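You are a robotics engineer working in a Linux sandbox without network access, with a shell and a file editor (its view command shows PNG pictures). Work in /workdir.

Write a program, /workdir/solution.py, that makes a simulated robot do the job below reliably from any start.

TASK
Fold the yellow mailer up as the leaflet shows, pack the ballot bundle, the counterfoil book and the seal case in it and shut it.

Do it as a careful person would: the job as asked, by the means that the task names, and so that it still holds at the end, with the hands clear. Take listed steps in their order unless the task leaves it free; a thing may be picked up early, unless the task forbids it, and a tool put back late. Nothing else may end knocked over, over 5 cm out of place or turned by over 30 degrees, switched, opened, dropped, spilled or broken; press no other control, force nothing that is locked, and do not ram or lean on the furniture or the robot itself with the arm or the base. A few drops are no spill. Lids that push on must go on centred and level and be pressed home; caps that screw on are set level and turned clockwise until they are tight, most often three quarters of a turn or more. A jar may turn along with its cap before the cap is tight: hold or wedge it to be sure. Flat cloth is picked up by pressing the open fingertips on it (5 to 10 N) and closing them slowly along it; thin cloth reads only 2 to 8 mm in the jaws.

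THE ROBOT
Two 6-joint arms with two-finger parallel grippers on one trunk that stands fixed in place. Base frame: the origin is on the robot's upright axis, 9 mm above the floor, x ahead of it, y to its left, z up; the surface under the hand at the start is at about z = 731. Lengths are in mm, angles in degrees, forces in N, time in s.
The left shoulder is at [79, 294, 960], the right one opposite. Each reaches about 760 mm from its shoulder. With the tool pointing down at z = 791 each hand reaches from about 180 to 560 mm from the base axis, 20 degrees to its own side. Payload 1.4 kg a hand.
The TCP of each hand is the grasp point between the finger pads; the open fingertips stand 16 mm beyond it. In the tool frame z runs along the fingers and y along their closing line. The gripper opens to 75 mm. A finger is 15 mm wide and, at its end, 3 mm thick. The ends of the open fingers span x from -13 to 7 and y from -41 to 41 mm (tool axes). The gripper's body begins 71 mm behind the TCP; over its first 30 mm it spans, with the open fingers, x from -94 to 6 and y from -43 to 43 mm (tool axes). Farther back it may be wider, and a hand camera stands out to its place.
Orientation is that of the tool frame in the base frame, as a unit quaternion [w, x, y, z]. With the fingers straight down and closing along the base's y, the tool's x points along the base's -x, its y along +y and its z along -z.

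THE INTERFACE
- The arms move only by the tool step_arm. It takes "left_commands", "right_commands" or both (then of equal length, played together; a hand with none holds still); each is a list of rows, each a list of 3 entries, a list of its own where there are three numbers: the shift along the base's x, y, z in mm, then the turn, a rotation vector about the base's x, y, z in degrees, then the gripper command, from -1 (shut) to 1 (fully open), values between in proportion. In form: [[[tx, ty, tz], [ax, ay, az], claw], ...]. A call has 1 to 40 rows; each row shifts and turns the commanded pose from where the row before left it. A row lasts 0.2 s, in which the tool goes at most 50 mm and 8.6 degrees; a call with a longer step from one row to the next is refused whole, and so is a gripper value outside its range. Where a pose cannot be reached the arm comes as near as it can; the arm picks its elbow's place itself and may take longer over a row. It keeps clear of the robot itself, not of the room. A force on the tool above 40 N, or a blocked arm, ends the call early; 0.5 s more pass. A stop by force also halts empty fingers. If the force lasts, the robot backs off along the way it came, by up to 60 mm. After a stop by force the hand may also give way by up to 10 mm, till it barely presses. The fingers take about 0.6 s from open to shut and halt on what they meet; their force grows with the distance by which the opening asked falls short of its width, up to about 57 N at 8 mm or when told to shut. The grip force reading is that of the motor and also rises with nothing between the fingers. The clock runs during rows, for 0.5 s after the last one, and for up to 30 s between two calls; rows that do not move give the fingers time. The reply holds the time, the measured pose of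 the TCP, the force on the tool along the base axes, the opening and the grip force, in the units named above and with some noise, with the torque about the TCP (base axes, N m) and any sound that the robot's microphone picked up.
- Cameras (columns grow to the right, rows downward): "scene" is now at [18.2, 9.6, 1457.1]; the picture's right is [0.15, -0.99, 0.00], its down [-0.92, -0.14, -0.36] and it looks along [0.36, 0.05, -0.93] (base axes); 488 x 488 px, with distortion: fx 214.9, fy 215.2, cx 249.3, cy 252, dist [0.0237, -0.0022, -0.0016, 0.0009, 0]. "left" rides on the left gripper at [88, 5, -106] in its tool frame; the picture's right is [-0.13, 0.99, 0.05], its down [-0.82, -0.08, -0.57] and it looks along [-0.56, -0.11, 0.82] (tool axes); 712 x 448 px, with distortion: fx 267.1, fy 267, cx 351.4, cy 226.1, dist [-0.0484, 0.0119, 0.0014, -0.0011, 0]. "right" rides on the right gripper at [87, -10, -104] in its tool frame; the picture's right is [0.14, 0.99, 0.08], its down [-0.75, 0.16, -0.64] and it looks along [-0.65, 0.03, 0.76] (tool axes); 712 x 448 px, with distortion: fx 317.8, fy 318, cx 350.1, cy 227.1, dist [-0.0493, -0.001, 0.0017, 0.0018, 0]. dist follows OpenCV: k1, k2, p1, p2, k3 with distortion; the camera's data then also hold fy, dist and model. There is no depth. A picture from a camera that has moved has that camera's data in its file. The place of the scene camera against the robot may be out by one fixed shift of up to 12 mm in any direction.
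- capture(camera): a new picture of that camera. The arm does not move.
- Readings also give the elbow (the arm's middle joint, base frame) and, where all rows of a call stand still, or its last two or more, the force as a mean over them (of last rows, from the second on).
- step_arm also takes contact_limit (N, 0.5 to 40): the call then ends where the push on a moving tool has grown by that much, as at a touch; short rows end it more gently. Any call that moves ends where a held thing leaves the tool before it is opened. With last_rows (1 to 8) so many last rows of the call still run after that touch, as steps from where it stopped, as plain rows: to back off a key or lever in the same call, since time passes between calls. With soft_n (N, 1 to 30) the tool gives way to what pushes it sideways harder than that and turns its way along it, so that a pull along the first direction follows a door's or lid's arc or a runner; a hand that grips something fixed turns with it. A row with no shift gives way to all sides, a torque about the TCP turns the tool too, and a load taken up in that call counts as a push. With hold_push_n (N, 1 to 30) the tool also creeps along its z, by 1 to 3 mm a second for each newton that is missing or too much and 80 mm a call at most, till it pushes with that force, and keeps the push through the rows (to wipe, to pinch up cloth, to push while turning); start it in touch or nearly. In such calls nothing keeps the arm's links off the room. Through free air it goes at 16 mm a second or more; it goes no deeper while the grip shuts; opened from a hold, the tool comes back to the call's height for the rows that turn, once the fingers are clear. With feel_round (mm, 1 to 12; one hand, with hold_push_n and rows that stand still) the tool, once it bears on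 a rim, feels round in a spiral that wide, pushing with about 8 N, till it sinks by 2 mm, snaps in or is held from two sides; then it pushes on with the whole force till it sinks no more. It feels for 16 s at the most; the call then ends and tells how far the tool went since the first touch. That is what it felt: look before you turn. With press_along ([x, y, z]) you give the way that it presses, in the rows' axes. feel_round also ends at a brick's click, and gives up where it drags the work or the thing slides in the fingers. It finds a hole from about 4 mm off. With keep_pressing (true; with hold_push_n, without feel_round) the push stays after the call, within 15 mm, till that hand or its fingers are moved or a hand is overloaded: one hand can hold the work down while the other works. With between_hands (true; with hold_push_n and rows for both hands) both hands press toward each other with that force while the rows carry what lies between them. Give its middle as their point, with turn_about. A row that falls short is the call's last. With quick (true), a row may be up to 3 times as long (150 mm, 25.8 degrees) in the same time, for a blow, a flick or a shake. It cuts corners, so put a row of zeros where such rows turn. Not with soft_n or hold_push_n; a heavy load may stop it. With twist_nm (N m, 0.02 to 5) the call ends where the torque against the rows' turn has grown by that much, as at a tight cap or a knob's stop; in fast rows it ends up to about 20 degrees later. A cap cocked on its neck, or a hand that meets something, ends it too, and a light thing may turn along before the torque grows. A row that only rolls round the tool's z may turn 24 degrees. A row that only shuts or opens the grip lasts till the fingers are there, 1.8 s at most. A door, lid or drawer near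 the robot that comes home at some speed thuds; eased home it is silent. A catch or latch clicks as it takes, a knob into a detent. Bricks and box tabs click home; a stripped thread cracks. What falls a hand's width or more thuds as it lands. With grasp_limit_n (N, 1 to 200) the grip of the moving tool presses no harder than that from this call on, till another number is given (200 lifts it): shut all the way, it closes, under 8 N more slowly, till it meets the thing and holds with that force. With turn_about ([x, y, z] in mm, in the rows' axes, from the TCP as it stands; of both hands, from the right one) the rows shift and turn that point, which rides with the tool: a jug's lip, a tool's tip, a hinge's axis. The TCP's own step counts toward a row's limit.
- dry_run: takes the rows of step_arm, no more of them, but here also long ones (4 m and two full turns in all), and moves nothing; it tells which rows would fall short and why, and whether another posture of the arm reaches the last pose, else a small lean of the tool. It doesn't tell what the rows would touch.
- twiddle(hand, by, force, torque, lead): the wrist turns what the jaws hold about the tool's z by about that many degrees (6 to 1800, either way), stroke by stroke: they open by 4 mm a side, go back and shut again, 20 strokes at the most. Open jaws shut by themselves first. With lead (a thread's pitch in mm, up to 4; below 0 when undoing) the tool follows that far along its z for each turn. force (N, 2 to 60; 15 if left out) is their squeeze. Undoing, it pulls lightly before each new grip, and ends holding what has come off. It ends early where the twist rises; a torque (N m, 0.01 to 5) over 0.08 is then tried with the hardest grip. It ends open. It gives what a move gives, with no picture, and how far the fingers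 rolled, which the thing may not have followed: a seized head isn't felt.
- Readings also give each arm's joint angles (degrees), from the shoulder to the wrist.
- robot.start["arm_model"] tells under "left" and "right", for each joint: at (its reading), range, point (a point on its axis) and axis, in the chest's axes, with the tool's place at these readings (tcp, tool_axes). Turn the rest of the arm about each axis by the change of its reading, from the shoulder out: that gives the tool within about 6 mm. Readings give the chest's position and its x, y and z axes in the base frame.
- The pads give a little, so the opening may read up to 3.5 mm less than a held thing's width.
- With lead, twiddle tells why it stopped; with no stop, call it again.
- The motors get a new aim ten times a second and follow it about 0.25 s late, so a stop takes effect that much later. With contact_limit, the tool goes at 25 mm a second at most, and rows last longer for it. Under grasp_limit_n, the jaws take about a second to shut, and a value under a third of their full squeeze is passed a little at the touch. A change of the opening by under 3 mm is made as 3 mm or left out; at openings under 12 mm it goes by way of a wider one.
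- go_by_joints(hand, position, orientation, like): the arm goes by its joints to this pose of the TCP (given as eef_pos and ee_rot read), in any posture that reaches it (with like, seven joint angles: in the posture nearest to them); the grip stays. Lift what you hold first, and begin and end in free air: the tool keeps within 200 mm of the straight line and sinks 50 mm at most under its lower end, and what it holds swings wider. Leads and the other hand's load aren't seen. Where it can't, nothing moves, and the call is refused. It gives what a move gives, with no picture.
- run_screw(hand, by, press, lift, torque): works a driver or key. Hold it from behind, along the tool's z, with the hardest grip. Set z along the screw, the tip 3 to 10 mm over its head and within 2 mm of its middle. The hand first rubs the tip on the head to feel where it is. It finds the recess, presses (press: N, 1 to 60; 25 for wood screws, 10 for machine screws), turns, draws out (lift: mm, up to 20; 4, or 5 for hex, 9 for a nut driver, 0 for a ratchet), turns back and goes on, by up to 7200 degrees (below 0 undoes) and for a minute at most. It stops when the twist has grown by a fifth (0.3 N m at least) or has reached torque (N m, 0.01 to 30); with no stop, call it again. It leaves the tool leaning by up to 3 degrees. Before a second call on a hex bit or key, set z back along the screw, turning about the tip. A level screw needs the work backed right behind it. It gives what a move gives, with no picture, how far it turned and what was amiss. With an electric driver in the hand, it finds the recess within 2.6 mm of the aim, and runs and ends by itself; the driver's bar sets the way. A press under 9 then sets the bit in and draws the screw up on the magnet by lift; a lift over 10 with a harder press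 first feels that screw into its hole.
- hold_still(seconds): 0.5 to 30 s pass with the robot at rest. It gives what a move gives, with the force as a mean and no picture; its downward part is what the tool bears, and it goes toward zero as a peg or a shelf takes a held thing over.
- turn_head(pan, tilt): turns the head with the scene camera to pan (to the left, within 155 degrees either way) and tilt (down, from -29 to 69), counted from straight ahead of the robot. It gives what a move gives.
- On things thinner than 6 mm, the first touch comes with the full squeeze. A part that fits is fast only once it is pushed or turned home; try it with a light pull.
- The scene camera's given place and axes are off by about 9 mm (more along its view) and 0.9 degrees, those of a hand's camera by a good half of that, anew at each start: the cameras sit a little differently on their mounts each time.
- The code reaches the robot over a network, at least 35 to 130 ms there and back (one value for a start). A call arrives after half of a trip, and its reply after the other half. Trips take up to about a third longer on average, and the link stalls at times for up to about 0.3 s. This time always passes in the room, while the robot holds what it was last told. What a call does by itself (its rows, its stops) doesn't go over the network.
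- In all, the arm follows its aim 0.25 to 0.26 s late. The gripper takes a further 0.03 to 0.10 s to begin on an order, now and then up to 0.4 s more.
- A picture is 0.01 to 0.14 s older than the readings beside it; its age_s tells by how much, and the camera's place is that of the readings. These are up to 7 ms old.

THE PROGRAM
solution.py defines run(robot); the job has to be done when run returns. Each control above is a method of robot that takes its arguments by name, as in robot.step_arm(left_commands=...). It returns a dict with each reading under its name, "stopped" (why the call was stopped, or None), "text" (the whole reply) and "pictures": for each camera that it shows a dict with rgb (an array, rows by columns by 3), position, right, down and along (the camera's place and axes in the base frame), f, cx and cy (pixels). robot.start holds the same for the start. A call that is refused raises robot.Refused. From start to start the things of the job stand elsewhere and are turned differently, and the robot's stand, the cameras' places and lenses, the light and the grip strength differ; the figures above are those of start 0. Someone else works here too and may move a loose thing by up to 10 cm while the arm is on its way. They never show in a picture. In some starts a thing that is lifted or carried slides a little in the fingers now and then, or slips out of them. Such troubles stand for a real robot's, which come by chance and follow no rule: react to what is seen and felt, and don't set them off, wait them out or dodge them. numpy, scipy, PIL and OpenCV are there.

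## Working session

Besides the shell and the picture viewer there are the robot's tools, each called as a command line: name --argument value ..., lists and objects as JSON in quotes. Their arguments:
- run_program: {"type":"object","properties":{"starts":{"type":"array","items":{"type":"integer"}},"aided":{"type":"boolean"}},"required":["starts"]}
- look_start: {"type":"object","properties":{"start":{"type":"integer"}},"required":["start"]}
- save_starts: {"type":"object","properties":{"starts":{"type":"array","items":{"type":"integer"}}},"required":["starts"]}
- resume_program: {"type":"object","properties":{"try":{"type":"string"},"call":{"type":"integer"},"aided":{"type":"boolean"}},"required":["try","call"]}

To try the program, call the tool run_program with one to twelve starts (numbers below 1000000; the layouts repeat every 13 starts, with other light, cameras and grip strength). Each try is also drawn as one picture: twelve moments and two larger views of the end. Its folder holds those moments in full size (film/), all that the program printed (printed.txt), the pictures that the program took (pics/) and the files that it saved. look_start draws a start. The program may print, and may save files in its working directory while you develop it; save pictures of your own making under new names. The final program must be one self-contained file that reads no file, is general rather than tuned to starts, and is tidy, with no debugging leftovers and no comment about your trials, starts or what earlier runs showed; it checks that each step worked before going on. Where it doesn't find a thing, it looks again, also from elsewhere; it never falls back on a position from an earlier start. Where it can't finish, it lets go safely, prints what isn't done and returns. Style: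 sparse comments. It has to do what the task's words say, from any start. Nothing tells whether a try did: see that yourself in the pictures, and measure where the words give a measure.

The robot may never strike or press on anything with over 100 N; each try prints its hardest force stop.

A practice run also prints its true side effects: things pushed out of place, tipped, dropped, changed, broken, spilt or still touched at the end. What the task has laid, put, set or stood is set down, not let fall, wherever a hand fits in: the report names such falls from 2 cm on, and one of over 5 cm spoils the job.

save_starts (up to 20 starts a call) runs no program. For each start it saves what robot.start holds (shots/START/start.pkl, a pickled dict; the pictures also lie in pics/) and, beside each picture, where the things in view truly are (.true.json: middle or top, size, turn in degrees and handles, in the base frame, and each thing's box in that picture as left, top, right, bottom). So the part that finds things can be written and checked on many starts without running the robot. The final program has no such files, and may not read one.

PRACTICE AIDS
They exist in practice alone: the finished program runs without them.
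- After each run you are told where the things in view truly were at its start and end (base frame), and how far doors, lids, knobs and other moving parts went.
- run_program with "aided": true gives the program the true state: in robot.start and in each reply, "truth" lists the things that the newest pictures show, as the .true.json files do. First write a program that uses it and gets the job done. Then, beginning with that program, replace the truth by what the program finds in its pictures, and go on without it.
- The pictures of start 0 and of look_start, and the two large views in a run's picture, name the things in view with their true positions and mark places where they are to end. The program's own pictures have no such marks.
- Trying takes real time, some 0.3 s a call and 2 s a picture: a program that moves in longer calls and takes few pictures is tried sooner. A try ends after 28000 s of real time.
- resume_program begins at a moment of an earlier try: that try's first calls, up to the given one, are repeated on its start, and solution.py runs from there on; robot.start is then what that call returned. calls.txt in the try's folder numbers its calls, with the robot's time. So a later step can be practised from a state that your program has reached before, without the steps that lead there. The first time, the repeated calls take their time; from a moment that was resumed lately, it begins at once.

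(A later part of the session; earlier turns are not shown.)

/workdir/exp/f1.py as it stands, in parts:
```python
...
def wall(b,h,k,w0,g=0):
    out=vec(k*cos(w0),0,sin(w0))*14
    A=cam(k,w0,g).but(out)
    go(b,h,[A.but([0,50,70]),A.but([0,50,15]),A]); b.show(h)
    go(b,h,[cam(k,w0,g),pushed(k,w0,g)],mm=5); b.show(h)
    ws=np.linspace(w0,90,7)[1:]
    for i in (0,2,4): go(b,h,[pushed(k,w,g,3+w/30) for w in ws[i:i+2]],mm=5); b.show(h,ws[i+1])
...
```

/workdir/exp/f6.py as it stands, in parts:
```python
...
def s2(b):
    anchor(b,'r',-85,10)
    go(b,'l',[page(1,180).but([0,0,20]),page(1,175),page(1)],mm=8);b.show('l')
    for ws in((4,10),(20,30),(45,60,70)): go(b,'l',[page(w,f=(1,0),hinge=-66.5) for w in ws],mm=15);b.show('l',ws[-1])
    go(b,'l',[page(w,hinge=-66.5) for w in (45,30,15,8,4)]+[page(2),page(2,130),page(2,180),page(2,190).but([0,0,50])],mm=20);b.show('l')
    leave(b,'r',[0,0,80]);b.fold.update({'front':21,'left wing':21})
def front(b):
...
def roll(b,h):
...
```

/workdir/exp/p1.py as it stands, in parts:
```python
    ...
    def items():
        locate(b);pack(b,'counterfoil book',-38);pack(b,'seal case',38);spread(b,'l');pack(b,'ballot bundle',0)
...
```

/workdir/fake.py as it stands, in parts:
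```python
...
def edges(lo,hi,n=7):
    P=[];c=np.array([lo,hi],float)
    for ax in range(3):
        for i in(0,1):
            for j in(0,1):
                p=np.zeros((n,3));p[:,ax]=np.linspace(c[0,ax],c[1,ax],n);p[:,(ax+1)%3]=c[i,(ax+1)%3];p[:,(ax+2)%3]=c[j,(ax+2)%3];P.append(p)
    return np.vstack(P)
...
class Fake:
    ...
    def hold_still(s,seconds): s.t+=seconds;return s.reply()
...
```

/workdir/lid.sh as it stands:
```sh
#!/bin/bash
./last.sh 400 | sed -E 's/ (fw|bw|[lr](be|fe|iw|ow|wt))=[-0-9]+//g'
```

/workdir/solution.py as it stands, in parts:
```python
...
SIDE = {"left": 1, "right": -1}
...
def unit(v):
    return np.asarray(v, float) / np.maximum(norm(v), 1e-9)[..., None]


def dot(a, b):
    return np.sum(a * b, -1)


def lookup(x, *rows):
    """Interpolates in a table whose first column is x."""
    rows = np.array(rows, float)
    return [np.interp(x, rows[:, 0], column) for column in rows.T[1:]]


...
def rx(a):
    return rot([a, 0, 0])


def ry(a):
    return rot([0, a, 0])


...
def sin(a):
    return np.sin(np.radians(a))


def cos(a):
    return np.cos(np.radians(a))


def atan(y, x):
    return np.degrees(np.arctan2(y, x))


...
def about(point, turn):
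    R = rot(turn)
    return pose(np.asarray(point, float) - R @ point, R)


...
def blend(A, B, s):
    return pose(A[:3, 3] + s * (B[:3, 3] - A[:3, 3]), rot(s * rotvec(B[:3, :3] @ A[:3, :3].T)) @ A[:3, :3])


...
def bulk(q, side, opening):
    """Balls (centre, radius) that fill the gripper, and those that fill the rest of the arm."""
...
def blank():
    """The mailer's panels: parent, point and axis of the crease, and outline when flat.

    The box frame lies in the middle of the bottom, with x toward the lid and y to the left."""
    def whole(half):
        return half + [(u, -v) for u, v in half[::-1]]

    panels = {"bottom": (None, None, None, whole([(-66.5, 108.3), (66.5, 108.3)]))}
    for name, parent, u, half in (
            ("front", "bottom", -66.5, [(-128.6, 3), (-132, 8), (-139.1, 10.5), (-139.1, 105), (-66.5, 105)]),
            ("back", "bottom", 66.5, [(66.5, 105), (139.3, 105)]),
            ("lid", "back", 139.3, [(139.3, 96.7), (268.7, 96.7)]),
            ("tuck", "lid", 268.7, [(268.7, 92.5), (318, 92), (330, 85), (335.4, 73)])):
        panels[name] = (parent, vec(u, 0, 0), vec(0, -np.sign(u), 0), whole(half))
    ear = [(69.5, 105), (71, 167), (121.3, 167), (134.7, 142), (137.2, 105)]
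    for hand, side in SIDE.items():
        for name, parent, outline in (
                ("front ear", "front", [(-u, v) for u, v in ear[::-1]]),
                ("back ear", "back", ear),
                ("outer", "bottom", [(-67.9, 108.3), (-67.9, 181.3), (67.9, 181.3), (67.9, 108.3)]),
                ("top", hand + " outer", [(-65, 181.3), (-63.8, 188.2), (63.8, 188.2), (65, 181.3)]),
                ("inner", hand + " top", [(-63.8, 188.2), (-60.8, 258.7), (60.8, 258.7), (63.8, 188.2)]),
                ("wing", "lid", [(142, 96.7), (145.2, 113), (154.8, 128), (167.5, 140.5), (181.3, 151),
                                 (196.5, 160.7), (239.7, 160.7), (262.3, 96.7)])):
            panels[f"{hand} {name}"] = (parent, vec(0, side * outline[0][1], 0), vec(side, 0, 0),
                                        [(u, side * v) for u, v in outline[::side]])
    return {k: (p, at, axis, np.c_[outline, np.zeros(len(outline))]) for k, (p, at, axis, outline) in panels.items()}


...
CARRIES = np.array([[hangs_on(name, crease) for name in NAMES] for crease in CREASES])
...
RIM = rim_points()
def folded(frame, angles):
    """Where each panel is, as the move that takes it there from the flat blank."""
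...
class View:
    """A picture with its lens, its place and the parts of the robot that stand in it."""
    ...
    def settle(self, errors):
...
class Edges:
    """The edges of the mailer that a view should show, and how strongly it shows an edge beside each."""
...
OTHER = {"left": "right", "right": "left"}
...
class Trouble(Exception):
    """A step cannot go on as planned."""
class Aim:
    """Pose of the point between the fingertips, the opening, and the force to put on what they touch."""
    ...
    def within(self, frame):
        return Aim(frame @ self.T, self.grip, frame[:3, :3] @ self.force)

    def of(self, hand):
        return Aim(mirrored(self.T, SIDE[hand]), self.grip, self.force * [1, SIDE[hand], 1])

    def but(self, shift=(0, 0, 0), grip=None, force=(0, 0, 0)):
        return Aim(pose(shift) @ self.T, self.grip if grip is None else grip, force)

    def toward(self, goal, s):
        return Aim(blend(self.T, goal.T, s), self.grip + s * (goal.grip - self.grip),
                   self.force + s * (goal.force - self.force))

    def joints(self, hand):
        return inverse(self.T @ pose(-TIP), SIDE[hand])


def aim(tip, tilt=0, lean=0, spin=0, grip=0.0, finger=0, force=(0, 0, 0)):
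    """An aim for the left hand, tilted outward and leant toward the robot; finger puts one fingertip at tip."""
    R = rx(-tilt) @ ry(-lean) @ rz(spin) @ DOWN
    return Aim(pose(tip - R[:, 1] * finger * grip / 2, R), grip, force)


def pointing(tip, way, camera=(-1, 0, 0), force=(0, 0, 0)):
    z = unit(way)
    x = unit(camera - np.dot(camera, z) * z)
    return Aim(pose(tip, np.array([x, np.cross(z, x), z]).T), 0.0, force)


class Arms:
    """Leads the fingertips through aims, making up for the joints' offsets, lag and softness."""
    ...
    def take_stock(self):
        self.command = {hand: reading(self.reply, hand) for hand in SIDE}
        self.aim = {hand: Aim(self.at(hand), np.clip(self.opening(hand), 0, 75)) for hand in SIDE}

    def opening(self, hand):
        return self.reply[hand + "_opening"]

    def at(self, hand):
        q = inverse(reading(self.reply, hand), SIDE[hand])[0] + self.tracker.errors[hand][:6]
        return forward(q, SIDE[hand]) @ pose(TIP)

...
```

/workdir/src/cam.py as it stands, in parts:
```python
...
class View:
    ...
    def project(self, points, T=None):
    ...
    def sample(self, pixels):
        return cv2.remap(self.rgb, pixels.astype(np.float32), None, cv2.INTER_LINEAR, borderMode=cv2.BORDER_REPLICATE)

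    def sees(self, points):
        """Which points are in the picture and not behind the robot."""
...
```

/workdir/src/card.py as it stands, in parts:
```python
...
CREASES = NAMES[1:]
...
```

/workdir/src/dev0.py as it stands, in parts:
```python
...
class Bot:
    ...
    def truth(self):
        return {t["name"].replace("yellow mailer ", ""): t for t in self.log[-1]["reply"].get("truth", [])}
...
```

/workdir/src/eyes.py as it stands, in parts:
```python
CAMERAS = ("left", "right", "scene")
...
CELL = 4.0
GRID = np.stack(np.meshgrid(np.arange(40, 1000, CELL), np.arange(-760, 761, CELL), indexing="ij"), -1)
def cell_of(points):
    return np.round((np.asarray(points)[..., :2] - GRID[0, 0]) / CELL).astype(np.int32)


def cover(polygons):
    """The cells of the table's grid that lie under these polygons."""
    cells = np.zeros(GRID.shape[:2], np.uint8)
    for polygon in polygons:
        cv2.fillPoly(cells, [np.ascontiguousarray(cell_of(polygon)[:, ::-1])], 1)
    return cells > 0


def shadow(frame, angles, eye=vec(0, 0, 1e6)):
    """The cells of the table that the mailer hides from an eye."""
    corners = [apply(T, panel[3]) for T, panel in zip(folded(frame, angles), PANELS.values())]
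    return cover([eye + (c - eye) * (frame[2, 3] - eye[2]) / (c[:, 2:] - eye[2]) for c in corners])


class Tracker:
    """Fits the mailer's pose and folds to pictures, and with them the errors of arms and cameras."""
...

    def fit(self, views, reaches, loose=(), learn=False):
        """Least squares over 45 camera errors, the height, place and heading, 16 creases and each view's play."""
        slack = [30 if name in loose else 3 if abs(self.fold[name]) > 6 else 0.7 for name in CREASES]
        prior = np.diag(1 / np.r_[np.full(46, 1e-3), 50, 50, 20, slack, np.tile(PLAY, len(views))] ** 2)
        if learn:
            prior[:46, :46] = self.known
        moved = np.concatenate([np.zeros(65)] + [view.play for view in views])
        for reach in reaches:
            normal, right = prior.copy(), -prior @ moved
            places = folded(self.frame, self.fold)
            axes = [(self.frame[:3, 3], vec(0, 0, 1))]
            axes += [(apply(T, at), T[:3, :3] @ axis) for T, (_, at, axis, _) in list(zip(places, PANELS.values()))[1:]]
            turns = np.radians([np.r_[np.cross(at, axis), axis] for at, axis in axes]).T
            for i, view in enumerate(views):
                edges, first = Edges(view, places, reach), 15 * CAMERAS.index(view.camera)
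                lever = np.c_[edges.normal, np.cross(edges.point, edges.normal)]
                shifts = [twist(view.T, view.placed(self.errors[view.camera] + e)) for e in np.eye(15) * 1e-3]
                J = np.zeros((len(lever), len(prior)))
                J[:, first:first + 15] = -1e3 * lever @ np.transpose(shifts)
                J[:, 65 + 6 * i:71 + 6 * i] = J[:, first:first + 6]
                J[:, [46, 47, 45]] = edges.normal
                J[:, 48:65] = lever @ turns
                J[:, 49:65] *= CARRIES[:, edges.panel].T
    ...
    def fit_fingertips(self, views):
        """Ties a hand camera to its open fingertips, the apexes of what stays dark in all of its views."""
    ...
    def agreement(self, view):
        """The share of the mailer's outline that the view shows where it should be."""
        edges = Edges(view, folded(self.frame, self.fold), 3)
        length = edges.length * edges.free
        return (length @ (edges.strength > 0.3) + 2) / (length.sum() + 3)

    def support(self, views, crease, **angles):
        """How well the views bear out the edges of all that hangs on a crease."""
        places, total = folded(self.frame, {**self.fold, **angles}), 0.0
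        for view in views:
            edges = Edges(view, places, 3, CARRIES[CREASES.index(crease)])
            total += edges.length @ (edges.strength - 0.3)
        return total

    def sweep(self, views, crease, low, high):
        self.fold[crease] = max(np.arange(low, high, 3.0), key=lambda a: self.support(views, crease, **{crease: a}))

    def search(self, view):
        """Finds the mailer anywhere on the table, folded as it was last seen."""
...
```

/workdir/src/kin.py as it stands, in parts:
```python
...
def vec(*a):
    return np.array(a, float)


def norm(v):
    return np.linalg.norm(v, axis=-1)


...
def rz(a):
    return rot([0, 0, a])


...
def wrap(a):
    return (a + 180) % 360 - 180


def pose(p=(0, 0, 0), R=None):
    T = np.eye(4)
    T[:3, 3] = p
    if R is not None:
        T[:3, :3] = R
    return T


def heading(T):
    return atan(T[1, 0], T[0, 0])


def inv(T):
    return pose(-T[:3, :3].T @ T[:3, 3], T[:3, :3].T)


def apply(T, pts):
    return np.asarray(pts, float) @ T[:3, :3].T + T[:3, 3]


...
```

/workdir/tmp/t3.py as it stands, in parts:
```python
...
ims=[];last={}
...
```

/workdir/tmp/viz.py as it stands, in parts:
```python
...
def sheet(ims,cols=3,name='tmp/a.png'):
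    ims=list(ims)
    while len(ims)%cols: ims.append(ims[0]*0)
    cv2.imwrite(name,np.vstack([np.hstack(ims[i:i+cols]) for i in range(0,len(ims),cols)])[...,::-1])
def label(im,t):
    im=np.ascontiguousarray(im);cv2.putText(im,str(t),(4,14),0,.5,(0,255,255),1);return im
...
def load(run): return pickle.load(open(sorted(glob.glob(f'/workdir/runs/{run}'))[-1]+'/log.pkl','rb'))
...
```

View /workdir/tmp/a.png

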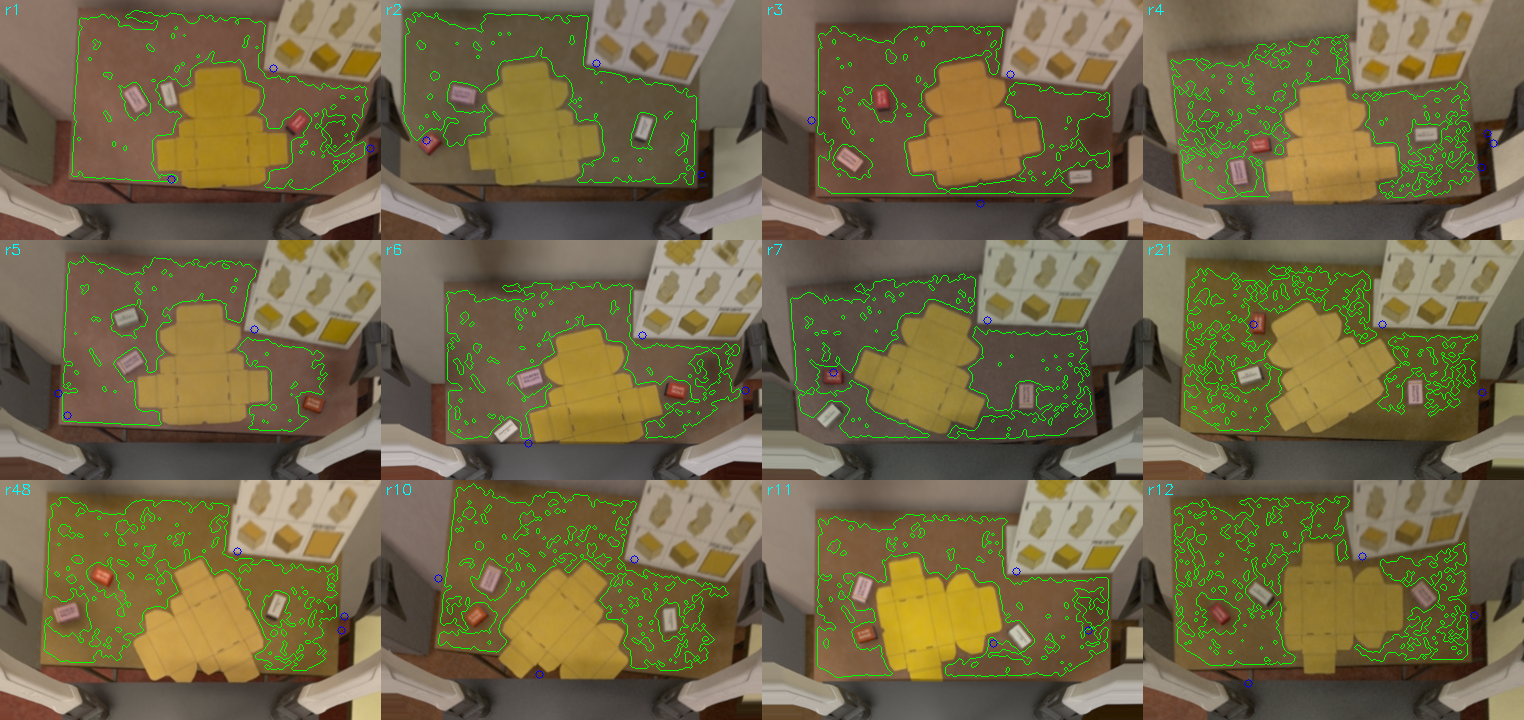

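```bash
cd /workdir && cat > src/items.py <<'E'


ITEMS = {"ballot bundle": vec(90, 54), "counterfoil book": vec(90, 46), "seal case": vec(75, 48)}


def from_above(view, height):
    """The logarithm of a view's colours on the table's grid, and the cells that it sees."""
    points = np.dstack([GRID, np.full(GRID.shape[:2], height)])
    ahead = (points - view.eye) @ view.T[:3, 2] > 20
    return np.log(view.sample(view.project(points)) + 12), view.sees(points) & ahead


def distance(cells):
    return CELL * ndimage.distance_transform_edt(~cells) if cells.any() else np.full(cells.shape, 1e3)


def hull(cells):
    return cover([cv2.convexHull(GRID[cells].astype(np.float32))[:, 0]] if cells.any() else [])


def map_table(view, frame, angles):
    """The cells of the table top, and those of large pale things on it, such as the leaflet."""
    colour, seen = from_above(view, frame[2, 3])
    colour, mailer = cv2.GaussianBlur(colour, (0, 0), 1.2), distance(shadow(frame, angles))
    around = seen & (abs(mailer - 40) < 20) & (GRID[..., 0] > frame[0, 3])
    tint = colour - np.median(colour[around], 0)
    even = seen & (norm(np.dstack(np.gradient(colour, axis=(0, 1)))) < 0.04)
    even &= (np.ptp(tint, axis=-1) < 0.16) & (abs(tint.mean(-1) + 0.15) < 0.5)
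    patches = ndimage.label(ndimage.binary_opening(ndimage.median_filter(even, 3), iterations=3))[0]
    top = hull(np.isin(patches, patches[around]) & (patches > 0))
    pale = (tint[..., 2] > 0.3) & (tint[..., 1] > 0.2) & (mailer > 10) & (distance(top) < 100)
    patches, count = ndimage.label(pale & (GRID[..., 0] > 450))
    large = [hull(top & (patches == k)) for k in range(1, count + 1) if (top & (patches == k)).sum() > 1000]
    return top, np.any(large + [top & False], 0)


def find_item(view, name, table, where):
    """The pose of the patch that has an item's size and colour, and how clearly it stands out."""
    colour, seen = from_above(view, table + 12)
    where = where & seen
    if not where.any():
        return None, 0
    window = ndimage.find_objects((distance(where) < 70).astype(int))[0]
    colour, where = colour[window], where[window]
    red, green, blue = np.moveaxis(colour - np.median(colour[where], 0), -1, 0)
    odd = np.tanh(np.maximum(np.maximum(2.5 * (red - green), blue - 0.2) if name == "seal case" else blue, 0))
    scores = []
    for turn in range(0, 180, 15):
        u, v = np.moveaxis((GRID[:35, :35] - GRID[17, 17]) @ rz(turn)[:2, :2], -1, 0)
        ends, sides = abs(u) - ITEMS[name][0] / 2, abs(v) - ITEMS[name][1] / 2
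        out = np.maximum(ends, sides)
        masks = [out < -4] + [(abs(out - 11) < 5) & (edge > 0) & (s * along > 0)
                              for edge, along in ((ends, u), (sides, v)) for s in (1, -1)]
        inside, *beside = [cv2.filter2D(odd, -1, mask / mask.sum()) for mask in masks]
        red, green, blue = np.moveaxis(cv2.filter2D(colour, -1, (out < -8) / (out < -8).sum()), -1, 0)
        pink, reddish = red - 1.5 * green + 0.5 * blue - 0.14, red - green - 0.46
        fits = {"ballot bundle": np.minimum(pink, -reddish), "counterfoil book": -pink, "seal case": reddish}[name]
        scores.append((inside - (np.max(beside, 0) + np.mean(beside, 0)) / 2) * np.clip(0.6 + fits / 0.1, 0, 1))
    score = np.max(scores, 0) * where
    return trace_item(view, ITEMS[name], [*GRID[window].reshape(-1, 2)[score.argmax()], table]), score.max()


def trace_item(view, size, near):
    """The pose near a place at which the outline of an item's top runs best along edges."""
    patch = np.stack(np.meshgrid(np.arange(-64, 65.0), np.arange(-64, 65.0), 16, indexing="ij"), -1)[:, :, 0]
    length, width, best = int(size[0]), int(size[1]), -1
    for turn in range(0, 180, 3):
        T = pose(near, rz(turn))
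        along, across = np.gradient(cv2.GaussianBlur(view.sample(view.project(apply(T, patch))) ** 0.5, (0, 0), 1.5),
                                    axis=(0, 1))
        ends, sides = norm(cv2.blur(along, (width, 1))) ** 0.5, norm(cv2.blur(across, (1, length))) ** 0.5
        score = sum(np.roll(ends, s * (length // 2), 0) + 2 * np.roll(sides, s * (width // 2), 1) for s in (1, -1))
        score -= score.max() * (norm(patch[..., :2]) / 22) ** 4
        if score.max() > best:
            best, found = score.max(), T @ pose(patch.reshape(-1, 3)[score.argmax()] * [1, 1, 0])
    return found
E
cat > tmp/u7.py <<'E'
exec(open('tmp/viz.py').read())
S=pickle.load(open('tmp/S.pkl','rb'));ims=[];W=[]
for n,V,I,B in S[:12]:
    v=V[0];t0=time.time();o=[]
    top,big=map_table(v,B,dict.fromkeys(CREASES,0.));c=np.exp(from_above(v,B[2,3])[0])-12;im=(255*(c.clip(0)/255)**.7).astype(np.uint8);im[top^ndimage.binary_erosion(top)]=(0,255,0);im[big^ndimage.binary_erosion(big)]=(255,0,0)
    ok=(distance(top)<10)&(distance(big)>20)
    for k,T in I.items():
        F,s=find_item(v,k,B[2,3]-1.5,ok);F2,s2=find_item(v,k,B[2,3]-1.5,ok&(norm(GRID-T[:2,3])>60))
        o.append(f'{(inv(T)@F)[:2,3].round()} {wrap(2*heading(inv(T)@F))/2:.0f} {s:.2f}/{s2:.2f}')
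        for w in V[1:]:
            if w.sees(apply(T,[[45,27,8],[-45,27,8],[45,-27,8],[-45,-27,8]])).all() and norm(w.eye-T[:3,3])<330:
                F,s=find_item(w,k,B[2,3]-1.5,ok&(norm(GRID-T[:2,3])<150));W.append(f'{k[0]} {(inv(T)@F)[:2,3].round()} {wrap(2*heading(inv(T)@F))/2:.0f} {s:.2f}')
    print(n,' | '.join(o));ims.append(label(im[::-1,::-1],n))
sheet(ims,4);print(' | '.join(sorted(W)))
E
python3 tmp/u7.py
```

```text
r1 [-3. -0.] -1 0.59/0.18 | [6. 0.] -0 0.68/0.18 | [2. 0.] 1 0.74/0.23
r2 [ 1. -1.] -1 0.61/0.12 | [-0.  1.] -0 0.77/0.29 | [ -1. -11.] -0 0.62/0.00
r3 [-3. -0.] 0 0.71/0.25 | [5. 1.] 2 0.75/0.05 | [-1.  1.] -1 0.68/0.06
r4 [-1. -1.] 2 0.56/0.04 | [7. 2.] -1 0.68/0.16 | [2. 9.] 0 0.72/0.04
r5 [ 1. -4.] 0 0.50/0.11 | [2. 4.] 2 0.61/0.15 | [ 6. 10.] -2 0.52/0.02
r6 [-0. -1.] 1 0.58/0.10 | [ 3. -1.] -1 0.70/0.19 | [ 1. -9.] 2 0.74/0.12
r7 [-1.  2.] 0 0.56/0.09 | [1. 2.] 0 0.59/0.18 | [ 2. -9.] 1 0.67/-0.00
r21 [ 2. -1.] 1 0.79/0.16 | [2. 1.] -1 0.77/0.27 | [ 3. -0.] -0 0.64/0.00
r48 [ 3. -1.] -0 0.69/0.02 | [ 1. -1.] -1 0.81/0.15 | [ 3. -8.] -1 0.65/0.34
r10 [0. 1.] -1 0.66/0.04 | [ 5. -2.] 1 0.79/0.16 | [2. 2.] 1 0.55/0.01
r11 [-0. -2.] -1 0.68/0.09 | [ 3. -3.] 0 0.75/0.08 | [2. 9.] 1 0.50/0.01
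r12 [ 0. -3.] -1 0.62/0.05 | [0. 1.] -2 0.76/0.21 | [5. 1.] -1 0.72/0.04
b [-1.  0.] 0 0.50 | b [-1.  1.] 0 0.52 | b [-1. -1.] 1 0.53 | b [-1. -4.] 1 0.37 | b [-2. -1.] 1 0.64 | b [-3. -1.] 1 0.64 | b [-4. -3.] 1 0.61 | b [13. -2.] 0 0.25 | c [-0.  3.] -0 0.76 | c [-2.  2.] 1 0.69 | c [-3. -1.] -0 0.70 | c [1. 2.] -1 0.43 | c [1. 2.] -1 0.81 | c [2. 2.] -1 0.44 | c [5. 1.] -1 0.76 | s [-0.  1.] 0 0.73 | s [0. 1.] 1 0.74 | s [1. 1.] 1 0.75 | s [5. 1.] 0 0.73
```

View /workdir/tmp/a.png

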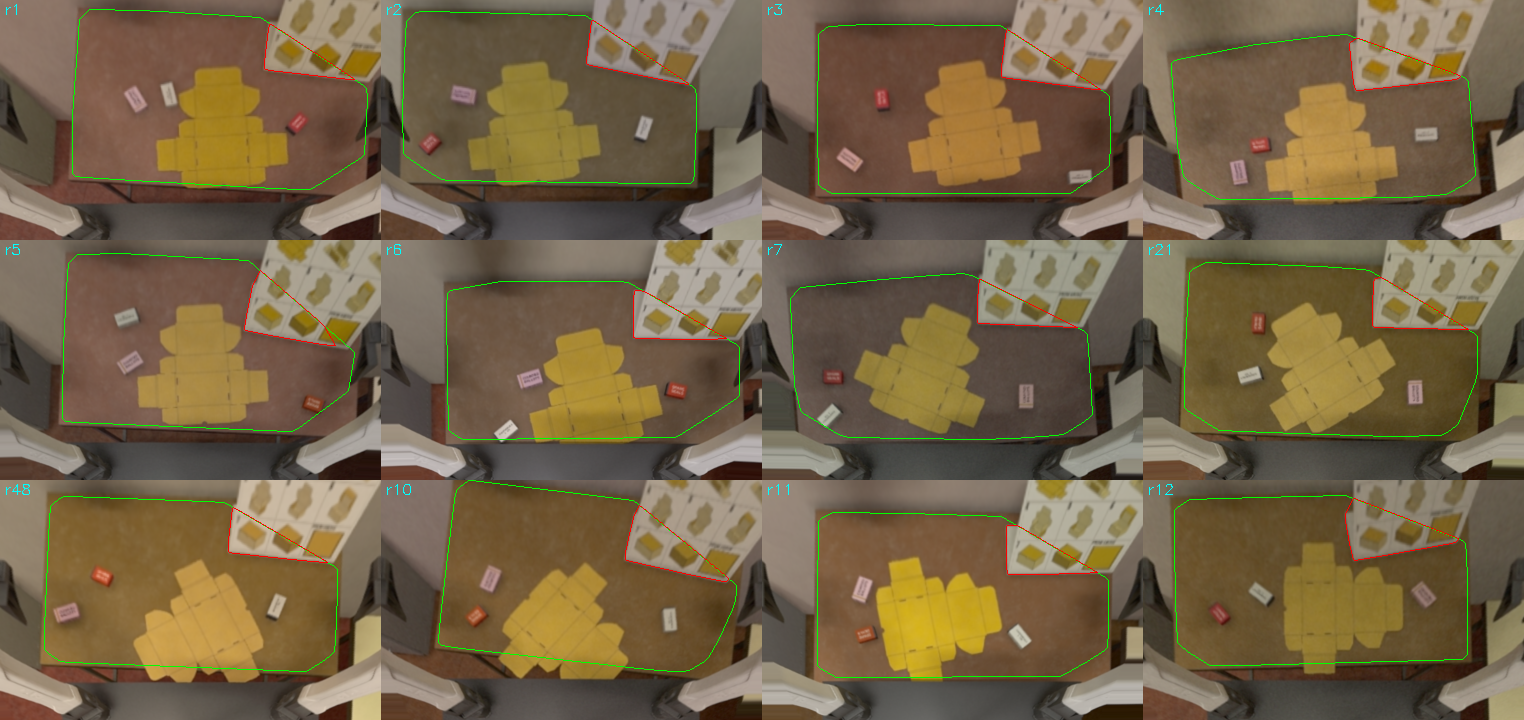

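```bash
cd /workdir && cat runs/067_start0/out.txt | sed -E 's/ (fw|bw|[lr](be|fe|iw|ow|wt))=[-0-9]+//g' | cut -c1-160; for r in 058 059 060 061 062; do echo $r; grep -c . runs/${r}_start0/out.txt; grep -h click runs/${r}_start0/out.txt; done; grep -l "click" runs/*/out.txt; cat runs/069_start1/printed.txt; head -5 runs/069_start1/calls.txt | cut -c1-200
```

```text
-- 21
319  box[0 0 0] y0 t0 llw=94 rlw=94 tf=83
320  l[ 67.8  41.2 227.1] e[ 1.6  1.2 -2. ] F[-5  1 -1] box[0 0 0] y0 t0 llw=94 lid=-1 rlw=94 tf=83
321 ((0, 95, 15), 58.3) l[ 56.   39.6 201.1] e[ 0.6 -0.4  0.9] F[ 3 -1  2] box[0 0 0] y0 t0 llw=94 lid=1 rlw=94 tf=98
322 ((10, 110, 8, 1), 49.4) l[ 34.1  39.7 181. ] e[ 0.8 -0.3 -0.5] F[3 0 2] box[0 0 0] y0 t0 llw=94 lid=5 rlw=94 tf=114
323 ((20, 113, 5, 2), 46.6) l[ 24.5  39.5 170.1] e[ 8.8 -0.5  1.8] F[2 0 2] box[0 0 0] y0 t0 llw=94 lid=10 rlw=94 tf=121
325 ((30, 113, 3, 2), 47.3) l[ 17.   39.1 161.8] e[16.  -0.9  7.9] F[ 3 -1  4] box[-1  0  0] y1 t0 llw=94 lid=14 rlw=94 tf=125
326 ((30, 118, -2, 2), 41.3) l[ 16.6  39.  160.6] e[16.2 -1.   8.9] F[2 0 3] box[-3  0  0] y1 t0 llw=94 lid=15 rlw=94 tf=130
327 ((45, 118, -2, 2.5), 41.3) l[ -5.4  38.6 142.5] e[12.3 -1.4 10.5] F[ 2 -1  4] box[-3  0  0] y1 t0 llw=94 lid=32 rlw=94 tf=132
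328 ((58, 118, -2, 2.5), 41.5) l[-20.8  38.2 120.1] e[ 8.1 -1.8  8.6] F[ 0 -1  4] box[-3  0  0] y1 t0 llw=94 lid=48 rlw=94 tf=133
330 ((70, 118, -2, 2.5), 41.5) l[-34.6  38.5  88.7] e[ 0.2 -1.5 -2.1] F[-2  0  4] box[-3  0  0] y1 t0 llw=94 lid=70 rlw=94 tf=130
332 == mark t=670 box[-3  0  0] y1 t0 llw=94 lid=70 rlw=94 tf=130
-- 22
334  r[-15.5 -44.9  96.7] e[-2.8 -4.9 -7. ] F[0 1 3] box[-3  1  0] y1 t0 llw=94 lid=77 rlw=94 tf=126
335  r[-14.8 -44.4  97. ] e[-2.1 -4.4 -6.7] F[0 0 2] box[-2  1  0] y0 t0 llw=94 lid=77 rlw=94 tf=100
338 (10, 4) r[-16.2 -44.1  89.2] e[ 0.6 -4.1 -0.3] F[ 0 -4 11] box[-2  1  0] y0 t0 llw=94 lid=82 rlw=94 tf=97
339 (0, 4) r[-16.2 -44.2  88.1] e[ 2.3 -4.2 13.3] F[ 0 -6 18] box[-2  1  0] y0 t0 llw=94 lid=82 rlw=94 tf=97
340 (0, 8) r[-16.5 -44.4  87. ] e[ 2.  -4.4 12.2] F[-1 -6 20] box[-2  1  0] y0 t0 llw=94 lid=82 rlw=94 tf=97
341 (0, 14) r[-17.5 -45.1  85.9] e[ 1.  -5.1 11.1] F[-2 -5 25] box[-2  1  0] y0 t0 llw=94 lid=82 rlw=94 tf=97
343  r[-17.7 -39.7 142.2] e[ 0.8  0.3 -0.6] F[ 0  0 -1] box[-1  7  0] y0 t0 llw=94 lid=55 rlw=94 tf=97
347 == mark t=701 box[-1  7  0] y0 t0 llw=94 rlw=94 tf=97
wall 69
058
27
059
16
060
10
  >> 210  ['heard: click, click']
061
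15
062
15
runs/055_start0/out.txt
runs/060_start0/out.txt
1 2.8 s step_arm
2 4.1 s turn_head
3 4.1 s capture
4 6.9 s step_arm
5 7.0 s capture
```

```bash
cd /workdir && python3 - <<'E'
def sub(f,a,b):
    s=open(f).read();assert s.count(a)==1,(f,a,s.count(a));open(f,'w').write(s.replace(a,b))
sub('src/eyes.py','def fit(self, views, reaches, loose=(), learn=False):','def fit(self, views, reaches, loose=(), learn=False, panels=None):')
sub('src/eyes.py','Edges(view, places, reach), 15','Edges(view, places, reach, panels), 15')
sub('src/eyes.py','''    def sweep(self, views, crease, low, high):
        self.fold[crease] = max(np.arange(low, high, 3.0), key=lambda a: self.support(views, crease, **{crease: a}))
''','''    def follow(self, views, creases=()):
        """Updates the pose, measures these creases anew and tells how well the result fits."""
        steady = ~CARRIES[[CREASES.index(crease) for crease in creases]].any(0)
        self.fit(views, (25, 15, 8, 5), panels=steady)
        for crease in creases:
            self.fold[crease] = max(np.arange(-21, 126, 3.0), key=lambda a: self.support(views, crease, **{crease: a}))
        self.fit(views, (10, 6, 4, 3, 3), creases)
        return np.mean([self.agreement(view) for view in views])
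''')
E
cat > src/base.py <<'E'


BOTH = "both"
HOME = aim([-30, 250, 130], 30, 15)
ASIDE = aim([300, 480, 980], grip=75)


class Worker:
    """Moves and looks in the mailer's frame. Aims are given for the left hand and mirrored for the right."""

    def __init__(self, robot):
        self.robot, self.box = robot, Tracker(table=740)
        self.arms = Arms(robot, self.box)

    def go(self, hand, *aims, frame=None, **options):
        frame = self.box.frame if frame is None else frame
        self.arms.move({h: [a.of(h).within(frame) for a in aims] for h in SIDE if hand in (h, BOTH)}, **options)

    def braced(self, hand, *aims, share=1.0, **options):
        """Moves one hand while the other, which holds the mailer, pushes against it."""
        path, hold = [a.of(hand).within(self.box.frame) for a in aims], self.arms.aim[OTHER[hand]]
        against = [hold.but(force=[*-share * a.force[:2], hold.force[2]]) for a in path]
        self.arms.move({hand: path, OTHER[hand]: against}, **options)

    def here(self, hand):
        return self.arms.aim[hand].within(inv(self.box.frame)).of(hand)

    def miss(self, hand):
        """How far the fingertips are from their aim."""
        return (self.arms.at(hand)[:3, 3] - self.arms.aim[hand].tip) @ self.box.frame[:3, :3] * [1, SIDE[hand], 1]

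    def leave(self, hand, *shifts, grip=None):
        start = self.here(hand)
        self.go(hand, start.but(), start.but(grip=grip), *[start.but(shift, grip) for shift in shifts], HOME, mm=25)

    def capture(self, *cameras):
        views = [View(c, self.robot.capture(camera=c)["pictures"][c], self.arms.reply) for c in cameras]
        for view in views:
            view.settle(self.box.errors)
        return views

    def glance(self, *cameras):
        if self.box.follow(self.capture(*cameras)) < 0.6:
            raise Trouble("the mailer has moved")

    def survey(self, *creases):
        """Finds the mailer's pose and the angles of these creases, from farther off if need be."""
        for outlook, frame in ((HOME, None), (ASIDE, np.eye(4)), (HOME, None)):
            self.go(BOTH, outlook, frame=frame, rest=1)
            views = self.capture(*CAMERAS)
            self.scene, before = views[-1], (self.box.frame, dict(self.box.fold))
            quality = self.box.follow(views, creases)
            if quality < 0.75:
                nearby = quality, self.box.frame, self.box.fold
                self.box.frame, self.box.fold = before
                self.box.search(self.scene)
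                afar = self.box.follow(views, creases), self.box.frame, self.box.fold
                quality, self.box.frame, self.box.fold = max(nearby, afar, key=lambda fit: fit[0])
            if quality > 0.6 and outlook is HOME:
                return
        raise Trouble("the mailer is not to be seen")

    def let_go(self):
        """Takes the push off, opens the fingers and draws both hands back and up."""
        for shift in (0, 50, None):
            for hand in SIDE:
                now = Aim(self.arms.at(hand), np.clip(self.arms.opening(hand) + 15 * (shift == 0), 0, 75))
                rise = max(self.box.frame[2, 3] + 130 - now.tip[2], 0)
                way = vec(0, 30 * SIDE[hand], rise) if shift is None else -shift * now.T[:3, 2]
                try:
                    self.arms.move({hand: [now.but(way)]}, mm=15, rest=1)
                except (Trouble, self.robot.Refused):
                    self.arms.take_stock()

    def attempt(self, what, act, done, *creases, tries=4):
        """Repeats an action until its result is seen."""
        for _ in range(tries):
            if done():
                return
            try:
                act()
            except (Trouble, self.robot.Refused) as trouble:
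                print(f"{what}: {trouble}")
                self.let_go()
            self.survey(*creases)
        if not done():
            raise Trouble(f"could not {what}")
E
cat > src/pack.py <<'E'


SHOULDER = {hand: vec(60, 300 * side) for hand, side in SIDE.items()}
PACKING_LEAN = 30


def ease(hand, *aims):
    """How far these aims keep from the joints' ends and from the robot's trunk."""
    margins = []
    for step in aims:
        q, margin = step.joints(hand)
        x, _, z, radius = np.vstack(bulk(q, SIDE[hand], step.grip))[:-14].T
        margins += [margin, np.min(np.hypot(np.maximum(x - 152, 0), np.maximum(abs(z - 825) - 25, 0)) - radius)]
    return min(margins)


def standing(frame, angles):
    """Points on the edges of all that stands up from the table."""
    places = folded(frame, angles)[RIM[:, 0].astype(int)]
    points = dot(places[:, :3, :3], RIM[:, None, 1:4]) + places[:, :3, 3]
    return points[points[:, 2] > frame[2, 3] + 8]


def room(hand, step, points):
    balls = np.vstack(bulk(step.joints(hand)[0], SIDE[hand], step.grip))[:-14]
    return np.min(norm(points[:, None] - balls[:, :3]) - balls[:, 3], initial=100)


def footprint(name, place):
    return apply(place, vec([1, 1, 0], [1, 0, 0], [1, -1, 0], [0, -1, 0], [-1, -1, 0], [-1, 0, 0], [-1, 1, 0],
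                            [0, 1, 0]) * [*ITEMS[name] / 2, 0])


def values_at(cells, points):
    return cells[tuple(np.clip(cell_of(points), 0, np.array(cells.shape) - 1).T)]


def grasp_at(place, lean, grip=75):
    return aim([-3, 0, 5], 0, lean, 0, grip).within(place)


def best_grasp(place, obstacles, leans=(PACKING_LEAN,), grip=75):
    """Hand, item pose as that hand takes it, and lean of a grasp across an item's width."""
    for lean in leans:
        for hand in sorted(SIDE, key=lambda h: -SIDE[h] * place[1, 3]):
            options = []
            for turned in (place, place @ pose(R=rz(180))):
                path = [grasp_at(turned, lean, grip).but([0, 0, z]) for z in (0, 50, 100)]
                options.append((min(ease(hand, *path), *(room(hand, step, obstacles) + 5 for step in path)), turned))
            margin, turned = max(options, key=lambda option: option[0])
            if margin > 7:
                return hand, turned, lean
    return None


class Packer(Worker):
    """Handles the three items."""

    def __init__(self, robot):
        super().__init__(robot)
        self.items, self.packed = {}, []
        self.top = self.leaflet = self.swept = self.elbowroom = self.scene = None

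    @property
    def table(self):
        return self.box.frame[2, 3] - 1.5

    def obstacles(self):
        return standing(self.box.frame, self.box.fold)

    def spot(self, view, name, within=2000):
        """Looks for an item in one view, up to some distance from where it was last."""
        where = (distance(self.top) < 10) & (distance(self.leaflet) > 20)
        if name in self.items:
            where &= norm(GRID - self.items[name][:2, 3]) < within
        place, clarity = find_item(view, name, self.table, where)
        if clarity > 0.3:
            self.items[name] = place
        return clarity > 0.3

    def locate(self, name):
        if self.spot(self.scene, name, 160):
            return
        for outlook in (ASIDE, aim([380, 330, 960], 0, 15), aim([330, 170, 960], 0, 10, 60)):
            self.go(BOTH, outlook, frame=np.eye(4), rest=1)
            if any(self.spot(self.capture(camera)[0], name) for camera in CAMERAS[::-1]):
                return
        raise Trouble(f"the {name} is not to be seen")

    def travel(self, hand, *aims, **options):
        """Takes a hand to the first aim by way of a point beside the mailer, and on through the others."""
        start = self.arms.aim[hand]
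        a, b = (apply(inv(self.box.frame), step.tip) * [1, SIDE[hand], 1] for step in (start, aims[0]))
        if (a[0] - 50) * (b[0] - 50) < 0:
            share = (50 - a[0]) / (b[0] - a[0])
            outward = max(300 - a[1] - share * (b[1] - a[1]), 0) * SIDE[hand]
            aims = start.toward(aims[0], share).but(outward * self.box.frame[:3, 1]), *aims
        self.arms.move({hand: aims}, **options)

    def drag(self, name):
        """Draws an item that cannot be grasped by its nearer end toward easy reach."""
        place = self.items[name]
        hand = "left" if place[1, 3] > self.box.frame[1, 3] else "right"
        goal = vec(470, 340 * SIDE[hand], self.table + 16)
        start = min(apply(place, [[18, 0, 16], [-18, 0, 16]]), key=lambda end: norm(end - goal))
        way = unit(goal - start) * min(norm(goal - start), 80)
        push = max((aim(start, tilt, lean) for tilt in (0, 20) for lean in (-10, 5, 20, 35, 50)),
                   key=lambda a: min(ease(hand, a, a.but(way), a.but([0, 0, 60])), room(hand, a, self.obstacles()), 20))
        self.travel(hand, push.but([0, 0, 90]), push.but([0, 0, 12]))
        self.arms.move({hand: [push.but(force=[0, 0, -4]), push.but(way, force=unit(way) * 2 - [0, 0, 4])]}, mm=6)
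        self.arms.move({hand: [push.but(way), push.but(way + [0, 0, 90])]})
        self.travel(hand, HOME.of(hand).within(self.box.frame))

    def pick(self, name, hand, place, lean):
        """Lifts an item after a last look at it from close by."""
        for _ in range(3):
            grasp = grasp_at(place, lean)
            self.travel(hand, grasp.but([0, 0, 110]), grasp.but([0, 0, 55]), rest=1)
            if not self.spot(self.capture(hand)[0], name, 130):
                raise Trouble(f"the {name} is not under the hand")
            seen = max((self.items[name] @ pose(R=rz(turn)) for turn in (0, 180)), key=lambda T: T[:3, 0] @ place[:3, 0])
            moved, place = inv(place) @ seen, seen
            if norm(moved[:3, 3]) < 25 and abs(heading(moved)) < 12:
                break
            if best_grasp(place, self.obstacles(), [lean]) is None or ease(hand, grasp_at(place, lean)) < 7:
                raise Trouble(f"the {name} has moved")
        grasp = grasp_at(place, lean)
        self.arms.move({hand: [grasp.but([0, 0, 30])]}, mm=12, rest=1)
        grasp = grasp.but((grasp.tip - self.arms.at(hand)[:3, 3]) * [0.7, 0.7, 0])
        self.arms.move({hand: [grasp.but([0, 0, 20]), grasp]}, mm=8)
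        self.arms.move({hand: [grasp.but(grip=0)]}, rest=5, grasp_limit_n=18)
        self.check_held(name, hand)
        self.arms.move({hand: [grasp.but([0, 0, 100], 0)]}, mm=20)
        self.check_held(name, hand)

    def check_held(self, name, hand):
        if abs(self.arms.opening(hand) - ITEMS[name][1]) > 4:
            raise Trouble(f"the {name} is not in the hand")

    def put(self, name, hand, place, lean):
        grasp, free = grasp_at(place, lean, 0), ITEMS[name][1] + 6
        self.arms.move({hand: [grasp.but([0, 0, 35])]}, mm=20, rest=1)
        self.check_held(name, hand)
        grasp = grasp.but((grasp.tip - self.arms.at(hand)[:3, 3]) * [0.7, 0.7, 0])
        self.arms.move({hand: [grasp.but([0, 0, -1])]}, mm=8, rest=1)
        self.arms.move({hand: [grasp.but([0, 0, -1], free)]}, rest=3)
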